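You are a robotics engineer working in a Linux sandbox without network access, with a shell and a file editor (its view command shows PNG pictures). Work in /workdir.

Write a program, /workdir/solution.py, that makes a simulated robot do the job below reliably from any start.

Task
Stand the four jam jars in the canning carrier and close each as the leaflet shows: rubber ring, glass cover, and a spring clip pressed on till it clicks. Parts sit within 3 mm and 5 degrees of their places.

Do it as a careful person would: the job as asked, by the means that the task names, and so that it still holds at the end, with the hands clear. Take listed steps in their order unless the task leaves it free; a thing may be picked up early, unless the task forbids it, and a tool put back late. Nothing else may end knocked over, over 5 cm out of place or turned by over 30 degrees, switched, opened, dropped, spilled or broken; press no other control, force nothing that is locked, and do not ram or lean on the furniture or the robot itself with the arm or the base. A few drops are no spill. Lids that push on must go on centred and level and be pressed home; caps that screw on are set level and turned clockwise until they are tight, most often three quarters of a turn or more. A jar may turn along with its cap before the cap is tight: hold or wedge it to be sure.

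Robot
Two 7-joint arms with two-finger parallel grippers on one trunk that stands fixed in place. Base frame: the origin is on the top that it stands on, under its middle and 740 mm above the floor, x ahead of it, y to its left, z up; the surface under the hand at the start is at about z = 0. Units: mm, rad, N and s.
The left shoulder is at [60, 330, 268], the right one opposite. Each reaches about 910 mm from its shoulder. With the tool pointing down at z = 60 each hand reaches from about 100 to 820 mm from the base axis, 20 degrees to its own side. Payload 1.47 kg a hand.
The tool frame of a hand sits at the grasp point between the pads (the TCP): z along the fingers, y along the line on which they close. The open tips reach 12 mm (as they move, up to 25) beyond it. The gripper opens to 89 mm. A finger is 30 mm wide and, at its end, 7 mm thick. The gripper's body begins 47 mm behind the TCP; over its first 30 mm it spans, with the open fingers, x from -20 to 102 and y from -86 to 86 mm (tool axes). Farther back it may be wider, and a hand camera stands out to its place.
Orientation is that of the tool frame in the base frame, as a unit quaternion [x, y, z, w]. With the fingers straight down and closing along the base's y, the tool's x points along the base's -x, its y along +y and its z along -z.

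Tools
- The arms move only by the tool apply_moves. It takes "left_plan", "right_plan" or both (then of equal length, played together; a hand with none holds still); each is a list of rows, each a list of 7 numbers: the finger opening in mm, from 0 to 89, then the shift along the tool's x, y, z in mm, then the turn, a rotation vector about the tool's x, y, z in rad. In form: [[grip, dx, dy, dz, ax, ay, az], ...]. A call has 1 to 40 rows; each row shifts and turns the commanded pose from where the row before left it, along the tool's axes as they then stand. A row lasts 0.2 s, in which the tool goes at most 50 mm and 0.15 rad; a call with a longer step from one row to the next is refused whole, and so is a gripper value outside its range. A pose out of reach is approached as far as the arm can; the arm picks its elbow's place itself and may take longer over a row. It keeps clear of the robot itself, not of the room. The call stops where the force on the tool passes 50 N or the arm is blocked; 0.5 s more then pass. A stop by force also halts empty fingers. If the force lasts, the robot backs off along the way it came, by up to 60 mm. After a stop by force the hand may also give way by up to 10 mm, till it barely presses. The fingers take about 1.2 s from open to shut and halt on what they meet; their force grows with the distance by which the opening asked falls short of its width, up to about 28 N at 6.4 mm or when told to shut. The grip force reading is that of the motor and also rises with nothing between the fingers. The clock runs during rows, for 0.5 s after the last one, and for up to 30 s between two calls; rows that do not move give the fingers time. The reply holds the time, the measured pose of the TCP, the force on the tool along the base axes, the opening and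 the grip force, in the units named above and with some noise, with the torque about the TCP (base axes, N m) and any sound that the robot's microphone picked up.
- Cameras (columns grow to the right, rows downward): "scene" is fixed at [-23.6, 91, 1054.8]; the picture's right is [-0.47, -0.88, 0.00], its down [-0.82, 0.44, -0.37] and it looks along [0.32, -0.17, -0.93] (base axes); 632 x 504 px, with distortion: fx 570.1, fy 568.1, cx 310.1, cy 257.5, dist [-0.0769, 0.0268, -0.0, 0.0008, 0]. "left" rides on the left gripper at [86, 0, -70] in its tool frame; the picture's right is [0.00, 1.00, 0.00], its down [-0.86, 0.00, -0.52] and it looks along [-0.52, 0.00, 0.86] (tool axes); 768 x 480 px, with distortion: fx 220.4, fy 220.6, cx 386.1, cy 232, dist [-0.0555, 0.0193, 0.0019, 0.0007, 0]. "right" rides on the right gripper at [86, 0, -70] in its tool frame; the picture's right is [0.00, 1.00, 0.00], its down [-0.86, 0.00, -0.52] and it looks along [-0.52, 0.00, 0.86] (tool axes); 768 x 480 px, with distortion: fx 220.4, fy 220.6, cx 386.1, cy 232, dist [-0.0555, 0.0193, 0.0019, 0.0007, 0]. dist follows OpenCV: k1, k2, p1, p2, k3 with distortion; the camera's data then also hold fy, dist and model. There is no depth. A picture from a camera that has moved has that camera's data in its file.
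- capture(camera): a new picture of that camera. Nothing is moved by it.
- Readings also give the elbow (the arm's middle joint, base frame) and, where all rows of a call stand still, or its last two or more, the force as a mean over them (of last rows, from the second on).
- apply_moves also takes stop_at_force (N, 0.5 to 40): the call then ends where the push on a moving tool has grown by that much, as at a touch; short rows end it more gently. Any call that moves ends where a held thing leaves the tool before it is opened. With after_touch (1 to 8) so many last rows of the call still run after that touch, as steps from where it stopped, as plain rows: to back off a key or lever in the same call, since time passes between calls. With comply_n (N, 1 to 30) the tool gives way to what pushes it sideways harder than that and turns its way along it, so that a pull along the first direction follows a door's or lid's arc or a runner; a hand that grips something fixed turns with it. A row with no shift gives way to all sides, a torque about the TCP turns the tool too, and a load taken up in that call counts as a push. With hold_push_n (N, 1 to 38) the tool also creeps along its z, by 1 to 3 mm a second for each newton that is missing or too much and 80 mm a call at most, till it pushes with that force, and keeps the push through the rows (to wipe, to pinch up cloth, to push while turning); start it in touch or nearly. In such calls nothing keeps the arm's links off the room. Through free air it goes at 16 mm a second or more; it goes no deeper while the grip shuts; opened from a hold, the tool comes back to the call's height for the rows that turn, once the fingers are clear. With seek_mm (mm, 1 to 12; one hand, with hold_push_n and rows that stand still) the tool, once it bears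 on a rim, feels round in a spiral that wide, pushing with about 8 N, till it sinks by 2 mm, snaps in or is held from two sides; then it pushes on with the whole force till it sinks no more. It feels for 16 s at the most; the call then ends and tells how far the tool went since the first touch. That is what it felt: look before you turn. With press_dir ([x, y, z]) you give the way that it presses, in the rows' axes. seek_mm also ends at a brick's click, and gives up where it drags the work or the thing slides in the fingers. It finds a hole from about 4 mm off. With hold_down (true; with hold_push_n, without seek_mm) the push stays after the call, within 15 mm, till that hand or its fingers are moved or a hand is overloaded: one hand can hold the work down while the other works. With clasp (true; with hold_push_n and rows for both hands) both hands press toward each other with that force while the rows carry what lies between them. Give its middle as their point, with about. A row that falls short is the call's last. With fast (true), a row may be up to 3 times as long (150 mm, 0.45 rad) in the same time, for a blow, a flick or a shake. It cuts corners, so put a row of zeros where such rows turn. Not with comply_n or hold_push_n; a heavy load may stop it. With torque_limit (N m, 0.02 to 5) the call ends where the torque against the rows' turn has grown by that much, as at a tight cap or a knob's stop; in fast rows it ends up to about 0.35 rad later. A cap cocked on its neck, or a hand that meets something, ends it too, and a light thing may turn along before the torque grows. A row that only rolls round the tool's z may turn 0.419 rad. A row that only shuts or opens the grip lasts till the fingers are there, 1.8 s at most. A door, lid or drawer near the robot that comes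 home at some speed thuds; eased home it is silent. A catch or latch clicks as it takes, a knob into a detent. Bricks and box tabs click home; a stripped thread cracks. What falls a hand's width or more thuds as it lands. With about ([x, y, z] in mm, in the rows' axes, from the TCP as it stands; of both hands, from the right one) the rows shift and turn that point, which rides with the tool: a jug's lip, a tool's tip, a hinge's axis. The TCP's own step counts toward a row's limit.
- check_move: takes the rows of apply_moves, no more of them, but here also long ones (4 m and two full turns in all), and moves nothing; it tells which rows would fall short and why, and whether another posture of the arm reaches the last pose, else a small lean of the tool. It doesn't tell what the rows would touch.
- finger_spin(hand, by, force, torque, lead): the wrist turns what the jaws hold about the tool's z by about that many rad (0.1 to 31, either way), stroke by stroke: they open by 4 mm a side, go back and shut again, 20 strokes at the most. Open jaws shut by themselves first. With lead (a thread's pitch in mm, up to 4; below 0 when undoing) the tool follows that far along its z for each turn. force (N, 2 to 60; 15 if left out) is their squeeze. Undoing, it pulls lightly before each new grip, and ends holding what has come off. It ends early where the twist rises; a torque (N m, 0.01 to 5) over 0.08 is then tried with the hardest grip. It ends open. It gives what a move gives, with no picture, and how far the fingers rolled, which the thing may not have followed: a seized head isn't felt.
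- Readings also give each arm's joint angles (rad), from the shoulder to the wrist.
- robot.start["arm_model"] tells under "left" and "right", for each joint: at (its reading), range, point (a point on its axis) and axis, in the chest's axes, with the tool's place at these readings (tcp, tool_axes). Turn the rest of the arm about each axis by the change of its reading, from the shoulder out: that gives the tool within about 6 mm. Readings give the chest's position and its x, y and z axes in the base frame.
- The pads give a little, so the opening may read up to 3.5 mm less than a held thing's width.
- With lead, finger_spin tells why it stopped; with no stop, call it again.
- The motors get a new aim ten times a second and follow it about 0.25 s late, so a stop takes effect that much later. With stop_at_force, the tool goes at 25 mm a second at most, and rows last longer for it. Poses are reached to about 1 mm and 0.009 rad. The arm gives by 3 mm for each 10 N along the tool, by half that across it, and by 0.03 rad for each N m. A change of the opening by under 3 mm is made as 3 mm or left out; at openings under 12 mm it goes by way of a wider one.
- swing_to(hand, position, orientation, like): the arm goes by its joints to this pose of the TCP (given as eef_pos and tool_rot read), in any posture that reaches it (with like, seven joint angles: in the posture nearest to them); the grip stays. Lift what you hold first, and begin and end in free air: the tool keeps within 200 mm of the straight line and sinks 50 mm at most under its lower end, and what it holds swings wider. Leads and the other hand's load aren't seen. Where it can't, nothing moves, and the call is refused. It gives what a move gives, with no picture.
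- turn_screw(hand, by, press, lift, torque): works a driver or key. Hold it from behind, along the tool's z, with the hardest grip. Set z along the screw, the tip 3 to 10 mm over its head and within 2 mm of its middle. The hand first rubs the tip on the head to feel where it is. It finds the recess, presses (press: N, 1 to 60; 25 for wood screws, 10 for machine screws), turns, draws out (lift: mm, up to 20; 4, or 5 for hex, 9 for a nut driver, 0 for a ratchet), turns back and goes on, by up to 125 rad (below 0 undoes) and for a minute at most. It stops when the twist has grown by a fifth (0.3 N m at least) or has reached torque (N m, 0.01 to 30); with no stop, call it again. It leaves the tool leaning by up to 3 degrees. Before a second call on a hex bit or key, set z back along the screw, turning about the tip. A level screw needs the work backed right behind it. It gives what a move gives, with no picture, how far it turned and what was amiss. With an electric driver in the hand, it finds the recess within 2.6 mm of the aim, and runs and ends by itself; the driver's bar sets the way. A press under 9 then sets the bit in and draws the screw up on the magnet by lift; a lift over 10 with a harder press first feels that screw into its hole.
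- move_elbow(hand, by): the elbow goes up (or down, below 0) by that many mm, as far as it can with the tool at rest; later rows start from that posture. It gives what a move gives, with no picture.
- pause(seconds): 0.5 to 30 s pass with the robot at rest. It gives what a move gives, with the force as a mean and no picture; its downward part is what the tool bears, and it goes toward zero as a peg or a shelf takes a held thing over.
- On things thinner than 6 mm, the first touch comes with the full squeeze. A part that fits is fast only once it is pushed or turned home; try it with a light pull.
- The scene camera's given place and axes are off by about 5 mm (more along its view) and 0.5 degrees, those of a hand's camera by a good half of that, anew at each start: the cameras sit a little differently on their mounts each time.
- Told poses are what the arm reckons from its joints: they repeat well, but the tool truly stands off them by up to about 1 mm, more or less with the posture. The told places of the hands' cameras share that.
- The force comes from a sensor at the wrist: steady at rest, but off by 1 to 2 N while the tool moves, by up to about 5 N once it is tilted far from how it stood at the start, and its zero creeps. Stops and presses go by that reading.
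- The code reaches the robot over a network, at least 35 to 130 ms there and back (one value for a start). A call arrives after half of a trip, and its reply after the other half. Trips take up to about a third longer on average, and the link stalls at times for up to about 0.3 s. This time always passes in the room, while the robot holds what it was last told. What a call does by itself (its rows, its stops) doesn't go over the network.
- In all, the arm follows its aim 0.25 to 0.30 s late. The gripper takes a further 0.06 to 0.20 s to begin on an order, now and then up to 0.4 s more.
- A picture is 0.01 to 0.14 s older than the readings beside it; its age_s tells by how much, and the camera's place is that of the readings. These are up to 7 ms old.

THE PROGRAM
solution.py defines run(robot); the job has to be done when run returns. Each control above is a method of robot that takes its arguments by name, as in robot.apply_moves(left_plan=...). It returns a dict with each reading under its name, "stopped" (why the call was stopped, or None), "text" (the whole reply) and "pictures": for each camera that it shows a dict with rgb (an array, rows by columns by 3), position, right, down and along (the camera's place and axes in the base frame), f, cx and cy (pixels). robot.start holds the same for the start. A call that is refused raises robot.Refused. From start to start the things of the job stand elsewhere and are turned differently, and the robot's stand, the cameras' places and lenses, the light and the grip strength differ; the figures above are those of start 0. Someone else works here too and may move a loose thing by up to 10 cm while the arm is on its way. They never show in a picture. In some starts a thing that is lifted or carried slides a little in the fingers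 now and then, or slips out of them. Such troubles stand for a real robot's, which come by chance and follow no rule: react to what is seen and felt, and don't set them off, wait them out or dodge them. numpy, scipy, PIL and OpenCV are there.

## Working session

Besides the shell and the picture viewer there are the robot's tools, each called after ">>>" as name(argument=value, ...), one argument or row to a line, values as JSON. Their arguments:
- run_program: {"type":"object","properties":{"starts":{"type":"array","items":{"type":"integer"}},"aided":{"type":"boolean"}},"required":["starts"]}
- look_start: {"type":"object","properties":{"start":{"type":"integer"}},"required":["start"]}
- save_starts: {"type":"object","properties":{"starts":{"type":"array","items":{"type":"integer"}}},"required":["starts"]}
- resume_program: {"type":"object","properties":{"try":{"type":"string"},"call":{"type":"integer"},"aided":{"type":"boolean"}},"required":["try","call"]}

Start 0 reads:
t: 0.0
left_eef_pos: [410.7, 212.5, 265.9]
left_tool_rot: [0.0, 1.0, 0.0, 0.0]
left_contact_force: [0.0, 0.0, 0.0]
left_wrist_torque: [0.0, 0.0, 0.0]
left_grip_width: 88.8
left_gripper_force: 0.0
left_joint angles: [0.653, -0.375, -0.288, 2.288, -0.11, 1.218, -2.719]
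left_elbow: [20.9, 379.0, 558.7]
right_eef_pos: [364.3, -143.7, 320.9]
right_tool_rot: [0.001, 1.0, -0.001, 0.0]
right_contact_force: [0.0, 0.0, 0.0]
right_wrist_torque: [0.0, 0.0, 0.0]
right_grip_width: 88.8
right_gripper_force: 0.1
right_joint angles: [1.08, -0.463, -0.421, 2.173, -0.187, 1.4, -2.409]
right_elbow: [38.1, -417.0, 552.1]
chest position: [-0.0, -0.0, 267.9]
chest axes: [[1.0, 0.0, 0.0], [0.0, 1.0, 0.0], [0.0, 0.0, 1.0]]
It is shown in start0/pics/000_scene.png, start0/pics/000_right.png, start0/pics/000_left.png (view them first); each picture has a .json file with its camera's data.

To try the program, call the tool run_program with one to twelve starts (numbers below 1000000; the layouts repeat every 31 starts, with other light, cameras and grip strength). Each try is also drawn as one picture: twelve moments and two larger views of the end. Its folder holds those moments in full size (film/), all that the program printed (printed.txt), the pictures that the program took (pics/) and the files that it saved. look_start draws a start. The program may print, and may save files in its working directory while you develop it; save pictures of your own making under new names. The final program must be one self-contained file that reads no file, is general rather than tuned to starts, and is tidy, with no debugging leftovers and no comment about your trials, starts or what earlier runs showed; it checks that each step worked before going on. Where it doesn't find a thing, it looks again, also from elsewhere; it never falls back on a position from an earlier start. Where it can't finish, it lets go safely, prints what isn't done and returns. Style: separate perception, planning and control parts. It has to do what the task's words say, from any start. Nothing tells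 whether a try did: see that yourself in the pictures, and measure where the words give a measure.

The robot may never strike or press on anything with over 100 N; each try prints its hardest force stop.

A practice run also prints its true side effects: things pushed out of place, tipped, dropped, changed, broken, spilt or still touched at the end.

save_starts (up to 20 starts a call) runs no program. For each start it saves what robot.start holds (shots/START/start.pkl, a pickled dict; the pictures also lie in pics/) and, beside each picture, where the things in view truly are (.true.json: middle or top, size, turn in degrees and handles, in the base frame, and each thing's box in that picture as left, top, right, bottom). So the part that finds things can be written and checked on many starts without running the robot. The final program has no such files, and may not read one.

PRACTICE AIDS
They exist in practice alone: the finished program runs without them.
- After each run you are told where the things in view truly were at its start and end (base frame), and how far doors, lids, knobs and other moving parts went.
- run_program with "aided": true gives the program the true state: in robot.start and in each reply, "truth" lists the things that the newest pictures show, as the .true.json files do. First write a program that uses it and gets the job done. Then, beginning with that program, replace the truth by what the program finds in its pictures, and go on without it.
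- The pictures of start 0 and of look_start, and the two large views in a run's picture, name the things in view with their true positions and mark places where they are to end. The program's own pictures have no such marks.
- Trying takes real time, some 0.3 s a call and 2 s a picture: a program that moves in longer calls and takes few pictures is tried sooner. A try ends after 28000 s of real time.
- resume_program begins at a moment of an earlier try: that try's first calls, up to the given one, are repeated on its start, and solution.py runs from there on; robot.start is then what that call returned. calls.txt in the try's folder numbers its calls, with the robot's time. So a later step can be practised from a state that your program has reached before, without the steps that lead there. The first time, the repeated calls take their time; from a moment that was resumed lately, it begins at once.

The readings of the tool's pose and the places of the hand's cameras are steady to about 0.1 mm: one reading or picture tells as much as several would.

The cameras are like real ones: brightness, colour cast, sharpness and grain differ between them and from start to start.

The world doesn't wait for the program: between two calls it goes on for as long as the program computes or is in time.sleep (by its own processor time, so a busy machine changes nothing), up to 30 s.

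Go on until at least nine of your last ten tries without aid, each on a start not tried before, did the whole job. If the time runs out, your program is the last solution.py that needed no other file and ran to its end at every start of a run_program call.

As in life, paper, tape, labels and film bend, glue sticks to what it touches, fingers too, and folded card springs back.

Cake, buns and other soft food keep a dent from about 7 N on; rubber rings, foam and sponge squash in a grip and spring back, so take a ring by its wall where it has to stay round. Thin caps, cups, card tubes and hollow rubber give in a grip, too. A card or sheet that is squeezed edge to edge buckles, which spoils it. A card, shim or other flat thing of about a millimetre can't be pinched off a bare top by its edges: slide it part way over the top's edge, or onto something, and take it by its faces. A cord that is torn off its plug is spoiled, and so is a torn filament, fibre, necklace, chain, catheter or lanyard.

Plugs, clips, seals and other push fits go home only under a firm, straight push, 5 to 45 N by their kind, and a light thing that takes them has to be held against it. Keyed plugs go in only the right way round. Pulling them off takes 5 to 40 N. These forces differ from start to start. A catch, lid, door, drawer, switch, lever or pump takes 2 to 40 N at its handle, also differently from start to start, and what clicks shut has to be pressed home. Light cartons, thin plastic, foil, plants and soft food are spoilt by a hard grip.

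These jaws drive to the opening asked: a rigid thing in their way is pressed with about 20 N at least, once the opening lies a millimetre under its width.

```bash
cd /workdir; ls -laR . | head -50; cat start0/pics/*.json; nproc; python3 -V; python3 -c "import cv2, scipy, numpy; print(cv2.__version__, scipy.__version__, numpy.__version__)"; pip list 2>/dev/null
```

```text
.:
total 16
drwxr-xr-x  4 agent agent 4096 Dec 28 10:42 .
drwxr-xr-x 22 root  root  4096 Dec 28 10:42 ..
drwxr-xr-x  2 agent agent 4096 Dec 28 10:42 pics
drwxr-xr-x  3 agent agent 4096 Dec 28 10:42 start0

./pics:
total 8
drwxr-xr-x 2 agent agent 4096 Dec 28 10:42 .
drwxr-xr-x 4 agent agent 4096 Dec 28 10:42 ..

./start0:
total 12
drwxr-xr-x 3 agent agent 4096 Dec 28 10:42 .
drwxr-xr-x 4 agent agent 4096 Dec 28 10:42 ..
drwxr-xr-x 2 agent agent 4096 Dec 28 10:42 pics

./start0/pics:
total 1616
drwxr-xr-x 2 agent agent   4096 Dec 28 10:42 .
drwxr-xr-x 3 agent agent   4096 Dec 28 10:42 ..
-rw-r--r-- 1 agent agent    269 Jan  1  1970 000_left.json
-rw-r--r-- 1 agent agent 517249 Jan  1  1970 000_left.png
-rw-r--r-- 1 agent agent    270 Jan  1  1970 000_right.json
-rw-r--r-- 1 agent agent 555207 Jan  1  1970 000_right.png
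-rw-r--r-- 1 agent agent    270 Jan  1  1970 000_scene.json
-rw-r--r-- 1 agent agent 556925 Jan  1  1970 000_scene.png
{"position": [325.0, 213.1, 336.8], "right": [0.0003, 1.0, 0.0005], "down": [0.8562, -0.0005, 0.5166], "along": [0.5166, 0.0002, -0.8562], "f": 220.4, "cx": 386.1, "cy": 232.0, "fy": 220.6, "dist": [-0.0555, 0.0193, 0.0019, 0.0007, 0], "model": "radial", "age_s": 0.12}{"position": [277.4, -143.8, 390.6], "right": [0.0008, 1.0, -0.0013], "down": [0.8562, -0.0, 0.5167], "along": [0.5167, -0.0015, -0.8562], "f": 220.4, "cx": 386.1, "cy": 232.0, "fy": 220.6, "dist": [-0.0555, 0.0193, 0.0019, 0.0007, 0], "model": "radial", "age_s": 0.104}{"position": [-23.6, 91.0, 1054.8], "right": [-0.4746, -0.8802, 0.0], "down": [-0.819, 0.4415, -0.3666], "along": [0.3227, -0.174, -0.9304], "f": 570.1, "cx": 310.1, "cy": 257.5, "fy": 568.1, "dist": [-0.0769, 0.0268, -0.0, 0.0008, 0], "model": "radial", "age_s": 0.123}2
Python 3.13.15
4.12.0 1.16.1 2.3.5
```

View /workdir/start0/pics/000_scene.png

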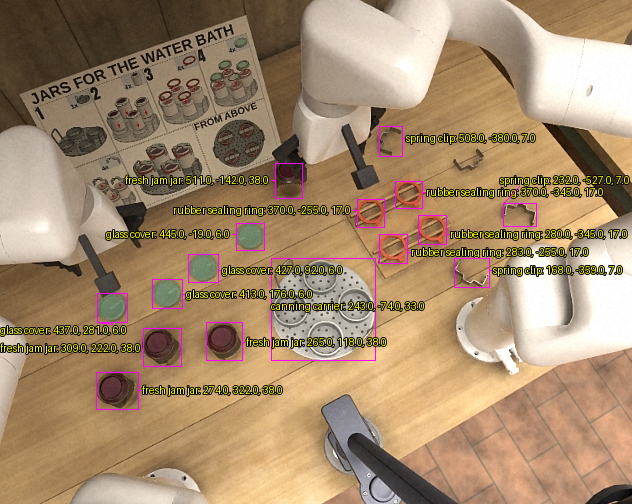

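View /workdir/start0/pics/000_right.png

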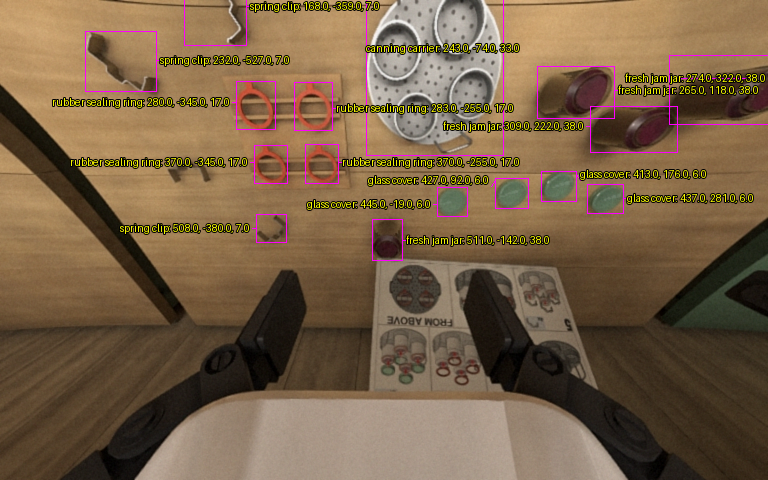

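View /workdir/start0/pics/000_left.png

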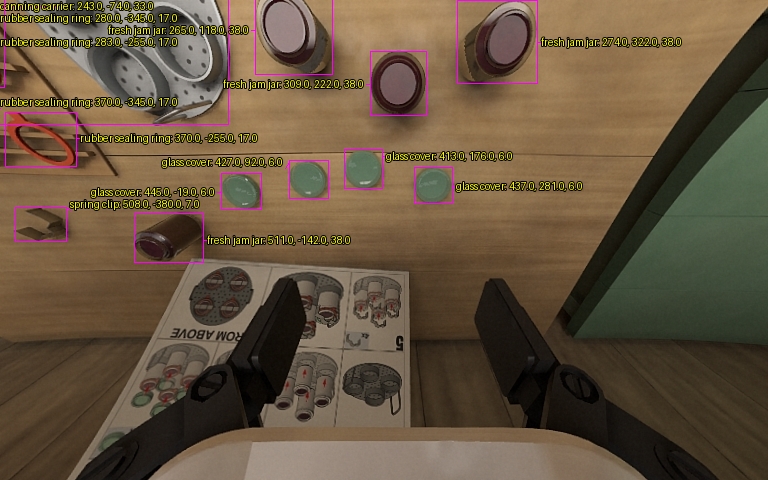

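>>> save_starts(
  starts=[0,1,2,3,4,5,6,7,8,9,10,11,12,13,14,15,16,17,18,19],
)

```text
shots/0: start.pkl, pics/000_scene.true.json, pics/000_right.true.json, pics/000_left.true.json
shots/1: start.pkl, pics/000_scene.true.json, pics/000_right.true.json, pics/000_left.true.json
shots/2: start.pkl, pics/000_scene.true.json, pics/000_right.true.json, pics/000_left.true.json
shots/3: start.pkl, pics/000_scene.true.json, pics/000_right.true.json, pics/000_left.true.json
shots/4: start.pkl, pics/000_scene.true.json, pics/000_right.true.json, pics/000_left.true.json
shots/5: start.pkl, pics/000_scene.true.json, pics/000_right.true.json, pics/000_left.true.json
shots/6: start.pkl, pics/000_scene.true.json, pics/000_right.true.json, pics/000_left.true.json
shots/7: start.pkl, pics/000_scene.true.json, pics/000_right.true.json, pics/000_left.true.json
shots/8: start.pkl, pics/000_scene.true.json, pics/000_right.true.json, pics/000_left.true.json
shots/9: start.pkl, pics/000_scene.true.json, pics/000_right.true.json, pics/000_left.true.json
shots/10: start.pkl, pics/000_scene.true.json, pics/000_right.true.json, pics/000_left.true.json
shots/11: start.pkl, pics/000_scene.true.json, pics/000_right.true.json, pics/000_left.true.json
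shots/12: start.pkl, pics/000_scene.true.json, pics/000_right.true.json, pics/000_left.true.json
shots/13: start.pkl, pics/000_scene.true.json, pics/000_right.true.json, pics/000_left.true.json
shots/14: start.pkl, pics/000_scene.true.json, pics/000_right.true.json, pics/000_left.true.json
shots/15: start.pkl, pics/000_scene.true.json, pics/000_right.true.json, pics/000_left.true.json
shots/16: start.pkl, pics/000_scene.true.json, pics/000_right.true.json, pics/000_left.true.json
shots/17: start.pkl, pics/000_scene.true.json, pics/000_right.true.json, pics/000_left.true.json
shots/18: start.pkl, pics/000_scene.true.json, pics/000_right.true.json, pics/000_left.true.json
shots/19: start.pkl, pics/000_scene.true.json, pics/000_right.true.json, pics/000_left.true.json
```

```bash
cd /workdir; ls -R shots | head -40; cat shots/0/pics/*scene*.true.json
```

```text
shots:
0
1
10
11
12
13
14
15
16
17
18
19
2
3
4
5
6
7
8
9

shots/0:
pics
start.pkl

shots/0/pics:
000_left.json
000_left.png
000_left.true.json
000_right.json
000_right.png
000_right.true.json
000_scene.json
000_scene.png
000_scene.true.json

shots/1:
pics
start.pkl
{"time_s": 0.0, "things": [{"name": "canning carrier", "centre": [243.0, -74.0, 33.0], "size": [206.0, 196.0, 65.0], "yaw": -159.0, "tilt": 0, "foot_top_z": [0.0, 65.0], "box": [271, 258, 375, 360]}, {"name": "fresh jam jar", "centre": [265.0, 118.0, 38.0], "size": [54.0, 54.0, 75.0], "yaw": 5.0, "tilt": 0, "foot_top_z": [0.0, 75.0], "box": [206, 322, 242, 360]}, {"name": "rubber sealing ring", "centre": [283.0, -255.0, 17.0], "size": [55.0, 63.0, 3.0], "yaw": -89.0, "tilt": 0, "foot_top_z": [15.0, 18.0], "box": [379, 234, 407, 263]}, {"name": "glass cover", "centre": [437.0, 281.0, 6.0], "size": [55.0, 55.0, 12.0], "yaw": -44.0, "tilt": 0, "foot_top_z":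 [0.0, 12.0], "box": [97, 293, 127, 322]}, {"name": "fresh jam jar", "centre": [274.0, 322.0, 38.0], "size": [54.0, 54.0, 75.0], "yaw": -41.0, "tilt": 0, "foot_top_z": [0.0, 75.0], "box": [96, 372, 138, 409]}, {"name": "rubber sealing ring", "centre": [280.0, -345.0, 17.0], "size": [55.0, 63.0, 3.0], "yaw": -90.0, "tilt": 0, "foot_top_z": [15.0, 18.0], "box": [418, 215, 446, 244]}, {"name": "glass cover", "centre": [427.0, 92.0, 6.0], "size": [55.0, 55.0, 12.0], "yaw": 97.0, "tilt": 0, "foot_top_z": [0.0, 12.0], "box": [188, 254, 218, 282]}, {"name": "fresh jam jar", "centre": [309.0, 222.0, 38.0], "size": [54.0, 54.0, 75.0], "yaw": -119.0, "tilt": 0, "foot_top_z": [0.0, 75.0], "box": [143, 328, 181, 366]}, {"name": "rubber sealing ring", "centre": [370.0, -255.0, 17.0], "size": [55.0, 63.0, 3.0], "yaw": -90.0, "tilt": 0, "foot_top_z": [15.0, 18.0], "box": [357, 199, 384, 227]}, {"name": "glass cover", "centre": [413.0, 176.0, 6.0], "size": [55.0, 55.0, 12.0], "yaw": -179.0, "tilt": 0, "foot_top_z": [0.0, 12.0], "box": [152, 279, 182, 308]}, {"name": "fresh jam jar", "centre": [511.0, -142.0, 38.0], "size": [54.0, 54.0, 75.0], "yaw": 75.0, "tilt": 0, "foot_top_z": [0.0, 75.0], "box": [275, 163, 302, 198]}, {"name": "rubber sealing ring", "centre": [370.0, -345.0, 17.0], "size": [55.0, 63.0, 3.0], "yaw": -90.0, "tilt": 0, "foot_top_z": [15.0, 18.0], "box": [395, 181, 422, 208]}, {"name": "glass cover", "centre": [445.0, -19.0, 6.0], "size": [55.0, 55.0, 12.0], "yaw": -130.0, "tilt": 0, "foot_top_z": [0.0, 12.0], "box": [236, 223, 264, 250]}, {"name": "spring clip", "centre": [232.0, -527.0, 7.0], "size": [62.0, 14.0, 37.0], "yaw": 44.0, "tilt": 90, "foot_top_z": [0.0, 14.0], "box": [503, 203, 536, 226]}, {"name": "spring clip", "centre": [168.0, -359.0, 7.0], "size": [62.0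, 14.0, 37.0], "yaw": -150.0, "tilt": 90, "foot_top_z": [0.0, 14.0], "box": [454, 258, 489, 287]}, {"name": "spring clip", "centre": [508.0, -380.0, 7.0], "size": [62.0, 14.0, 37.0], "yaw": 129.0, "tilt": 90, "foot_top_z": [0.0, 14.0], "box": [379, 126, 402, 156]}]}
```

>>> save_starts(
  starts=[20,21,22,23,24,25,26,27,28,29,30,31,32,33,34,35,36,37,38,39],
)

```text
shots/20: start.pkl, pics/000_scene.true.json, pics/000_right.true.json, pics/000_left.true.json
shots/21: start.pkl, pics/000_scene.true.json, pics/000_right.true.json, pics/000_left.true.json
shots/22: start.pkl, pics/000_scene.true.json, pics/000_right.true.json, pics/000_left.true.json
shots/23: start.pkl, pics/000_scene.true.json, pics/000_right.true.json, pics/000_left.true.json
shots/24: start.pkl, pics/000_scene.true.json, pics/000_right.true.json, pics/000_left.true.json
shots/25: start.pkl, pics/000_scene.true.json, pics/000_right.true.json, pics/000_left.true.json
shots/26: start.pkl, pics/000_scene.true.json, pics/000_right.true.json, pics/000_left.true.json
shots/27: start.pkl, pics/000_scene.true.json, pics/000_right.true.json, pics/000_left.true.json
shots/28: start.pkl, pics/000_scene.true.json, pics/000_right.true.json, pics/000_left.true.json
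shots/29: start.pkl, pics/000_scene.true.json, pics/000_right.true.json, pics/000_left.true.json
shots/30: start.pkl, pics/000_scene.true.json, pics/000_right.true.json, pics/000_left.true.json
shots/31: start.pkl, pics/000_scene.true.json, pics/000_right.true.json, pics/000_left.true.json
shots/32: start.pkl, pics/000_scene.true.json, pics/000_right.true.json, pics/000_left.true.json
shots/33: start.pkl, pics/000_scene.true.json, pics/000_right.true.json, pics/000_left.true.json
shots/34: start.pkl, pics/000_scene.true.json, pics/000_right.true.json, pics/000_left.true.json
shots/35: start.pkl, pics/000_scene.true.json, pics/000_right.true.json, pics/000_left.true.json
shots/36: start.pkl, pics/000_scene.true.json, pics/000_right.true.json, pics/000_left.true.json
shots/37: start.pkl, pics/000_scene.true.json, pics/000_right.true.json, pics/000_left.true.json
shots/38: start.pkl, pics/000_scene.true.json, pics/000_right.true.json, pics/000_left.true.json
shots/39: start.pkl, pics/000_scene.true.json, pics/000_right.true.json, pics/000_left.true.json
```

```bash
cd /workdir; python3 -c "
import pickle,json
s=pickle.load(open('shots/0/start.pkl','rb'))
for k,v in s.items():
    if k=='pictures':
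        for c,p in v.items(): print(c,{a:(b if a!='rgb' else b.shape) for a,b in p.items()})
    else: print(k,':',v)
"
mkdir -p view; python3 -c "
import cv2,numpy as np
im=cv2.imread('shots/0/pics/000_scene.png')
cv2.imwrite('view/a.png',cv2.resize(im,None,fx=2.5,fy=2.5,interpolation=cv2.INTER_CUBIC))
cv2.imwrite('view/b.png',cv2.resize(im[10:240,10:290],None,fx=5,fy=5,interpolation=cv2.INTER_CUBIC))
"
```

```text
stopped : None
text : t: 0.0
left_eef_pos: [410.7, 212.5, 265.9]
left_tool_rot: [0.0, 1.0, 0.0, 0.0]
left_contact_force: [0.0, 0.0, 0.0]
left_wrist_torque: [0.0, 0.0, 0.0]
left_grip_width: 88.8
left_gripper_force: 0.0
left_joint angles: [0.653, -0.375, -0.288, 2.288, -0.11, 1.218, -2.719]
left_elbow: [20.9, 379.0, 558.7]
right_eef_pos: [364.3, -143.7, 320.9]
right_tool_rot: [0.001, 1.0, -0.001, 0.0]
right_contact_force: [0.0, 0.0, 0.0]
right_wrist_torque: [0.0, 0.0, 0.0]
right_grip_width: 88.8
right_gripper_force: 0.1
right_joint angles: [1.08, -0.463, -0.421, 2.173, -0.187, 1.4, -2.409]
right_elbow: [38.1, -417.0, 552.1]
chest position: [-0.0, -0.0, 267.9]
chest axes: [[1.0, 0.0, 0.0], [0.0, 1.0, 0.0], [0.0, 0.0, 1.0]]
t : 0.0
left_eef_pos : [410.7, 212.5, 265.9]
left_tool_rot : [0.0, 1.0, 0.0, 0.0]
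left_contact_force : [0.0, 0.0, 0.0]
left_wrist_torque : [0.0, 0.0, 0.0]
left_grip_width : 88.8
left_gripper_force : 0.0
left_joint angles : [0.653, -0.375, -0.288, 2.288, -0.11, 1.218, -2.719]
left_elbow : [20.9, 379.0, 558.7]
right_eef_pos : [364.3, -143.7, 320.9]
right_tool_rot : [0.001, 1.0, -0.001, 0.0]
right_contact_force : [0.0, 0.0, 0.0]
right_wrist_torque : [0.0, 0.0, 0.0]
right_grip_width : 88.8
right_gripper_force : 0.1
right_joint angles : [1.08, -0.463, -0.421, 2.173, -0.187, 1.4, -2.409]
right_elbow : [38.1, -417.0, 552.1]
chest position : [-0.0, -0.0, 267.9]
chest axes : [[1.0, 0.0, 0.0], [0.0, 1.0, 0.0], [0.0, 0.0, 1.0]]
scene {'position': array([ -23.6,   91. , 1054.8]), 'right': array([-0.4746, -0.8802,  0.    ]), 'down': array([-0.819 ,  0.4415, -0.3666]), 'along': array([ 0.3227, -0.174 , -0.9304]), 'f': 570.1, 'cx': 310.1, 'cy': 257.5, 'fy': 568.1, 'dist': array([-0.0769,  0.0268, -0.    ,  0.0008,  0.    ]), 'model': 'radial', 'age_s': 0.123, 'rgb': (504, 632, 3)}
right {'position': array([ 277.4, -143.8,  390.6]), 'right': array([ 8.0e-04,  1.0e+00, -1.3e-03]), 'down': array([ 0.8562, -0.    ,  0.5167]), 'along': array([ 0.5167, -0.0015, -0.8562]), 'f': 220.4, 'cx': 386.1, 'cy': 232.0, 'fy': 220.6, 'dist': array([-0.0555,  0.0193,  0.0019,  0.0007,  0.    ]), 'model': 'radial', 'age_s': 0.104, 'rgb': (480, 768, 3)}
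left {'position': array([325. , 213.1, 336.8]), 'right': array([3.e-04, 1.e+00, 5.e-04]), 'down': array([ 8.562e-01, -5.000e-04,  5.166e-01]), 'along': array([ 5.166e-01,  2.000e-04, -8.562e-01]), 'f': 220.4, 'cx': 386.1, 'cy': 232.0, 'fy': 220.6, 'dist': array([-0.0555,  0.0193,  0.0019,  0.0007,  0.    ]), 'model': 'radial', 'age_s': 0.12, 'rgb': (480, 768, 3)}
arm_model : {'left': {'at': [0.65293, -0.37525, -0.28746, 2.2876, -0.11083, 1.21789, -2.71922], 'range': [[-3.05433, 3.05433], [-2.02458, 2.05949], [-3.05433, 3.05433], [-0.05236, 3.15905], [-3.05433, 3.05433], [-1.65806, 3.10669], [-3.05433, 3.05433]], 'point': [[60.0, 330.0, 0.0], [60.0, 330.0, 0.0], [-25.3, 395.2, 272.6], [20.9, 378.6, 291.1], [341.8, 243.6, 244.8], [341.8, 243.6, 244.8], [411.0, 212.4, 147.7]], 'axis': [[0.0, 0.0, -1.0], [0.6075, 0.7943, 0.0], [0.2911, -0.2226, -0.9304], [0.373, 0.922, -0.1039], [-0.8555, 0.3851, 0.3462], [0.4104, 0.9119, -0.0002], [0.0007, -0.0001, 1.0]], 'slides': [False, False, False, False, False, False, False], 'tcp': [410.9, 212.4, -2.1], 'tool_axes': [[-1.0, 0.0005, 0.0007], [0.0005, 1.0, 0.0001], [-0.0007, 0.0001, -1.0]]}, 'right': {'at': [1.07966, -0.46216, -0.42028, 2.17311, -0.1864, 1.39975, -2.40908], 'range': [[-3.05433, 3.05433], [-2.02458, 2.05949], [-3.05433, 3.05433], [-0.05236, 3.15905], [-3.05433, 3.05433], [-1.65806, 3.10669], [-3.05433, 3.05433]], 'point': [[60.0, -330.0, 0.0], [60.0, -330.0, 0.0], [-1.6, -445.2, 262.3], [37.5, -417.5, 283.7], [308.0, -194.0, 299.9], [308.0, -194.0, 299.9], [364.4, -143.4, 202.8]], 'axis': [[0.0, 0.0, 1.0], [-0.8818, 0.4717, 0.0], [-0.2103, -0.3931, 0.8951], [-0.6327, 0.7527, 0.1819], [0.7333, 0.6579, -0.1718], [-0.6679, 0.7442, -0.0007], [-0.0007, -0.0016, -1.0]], 'slides': [False, False, False, False, False, False, False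], 'tcp': [364.3, -143.7, 53.0], 'tool_axes': [[-1.0, 0.0011, 0.0007], [0.0011, 1.0, -0.0016], [-0.0007, -0.0016, -1.0]]}}
```

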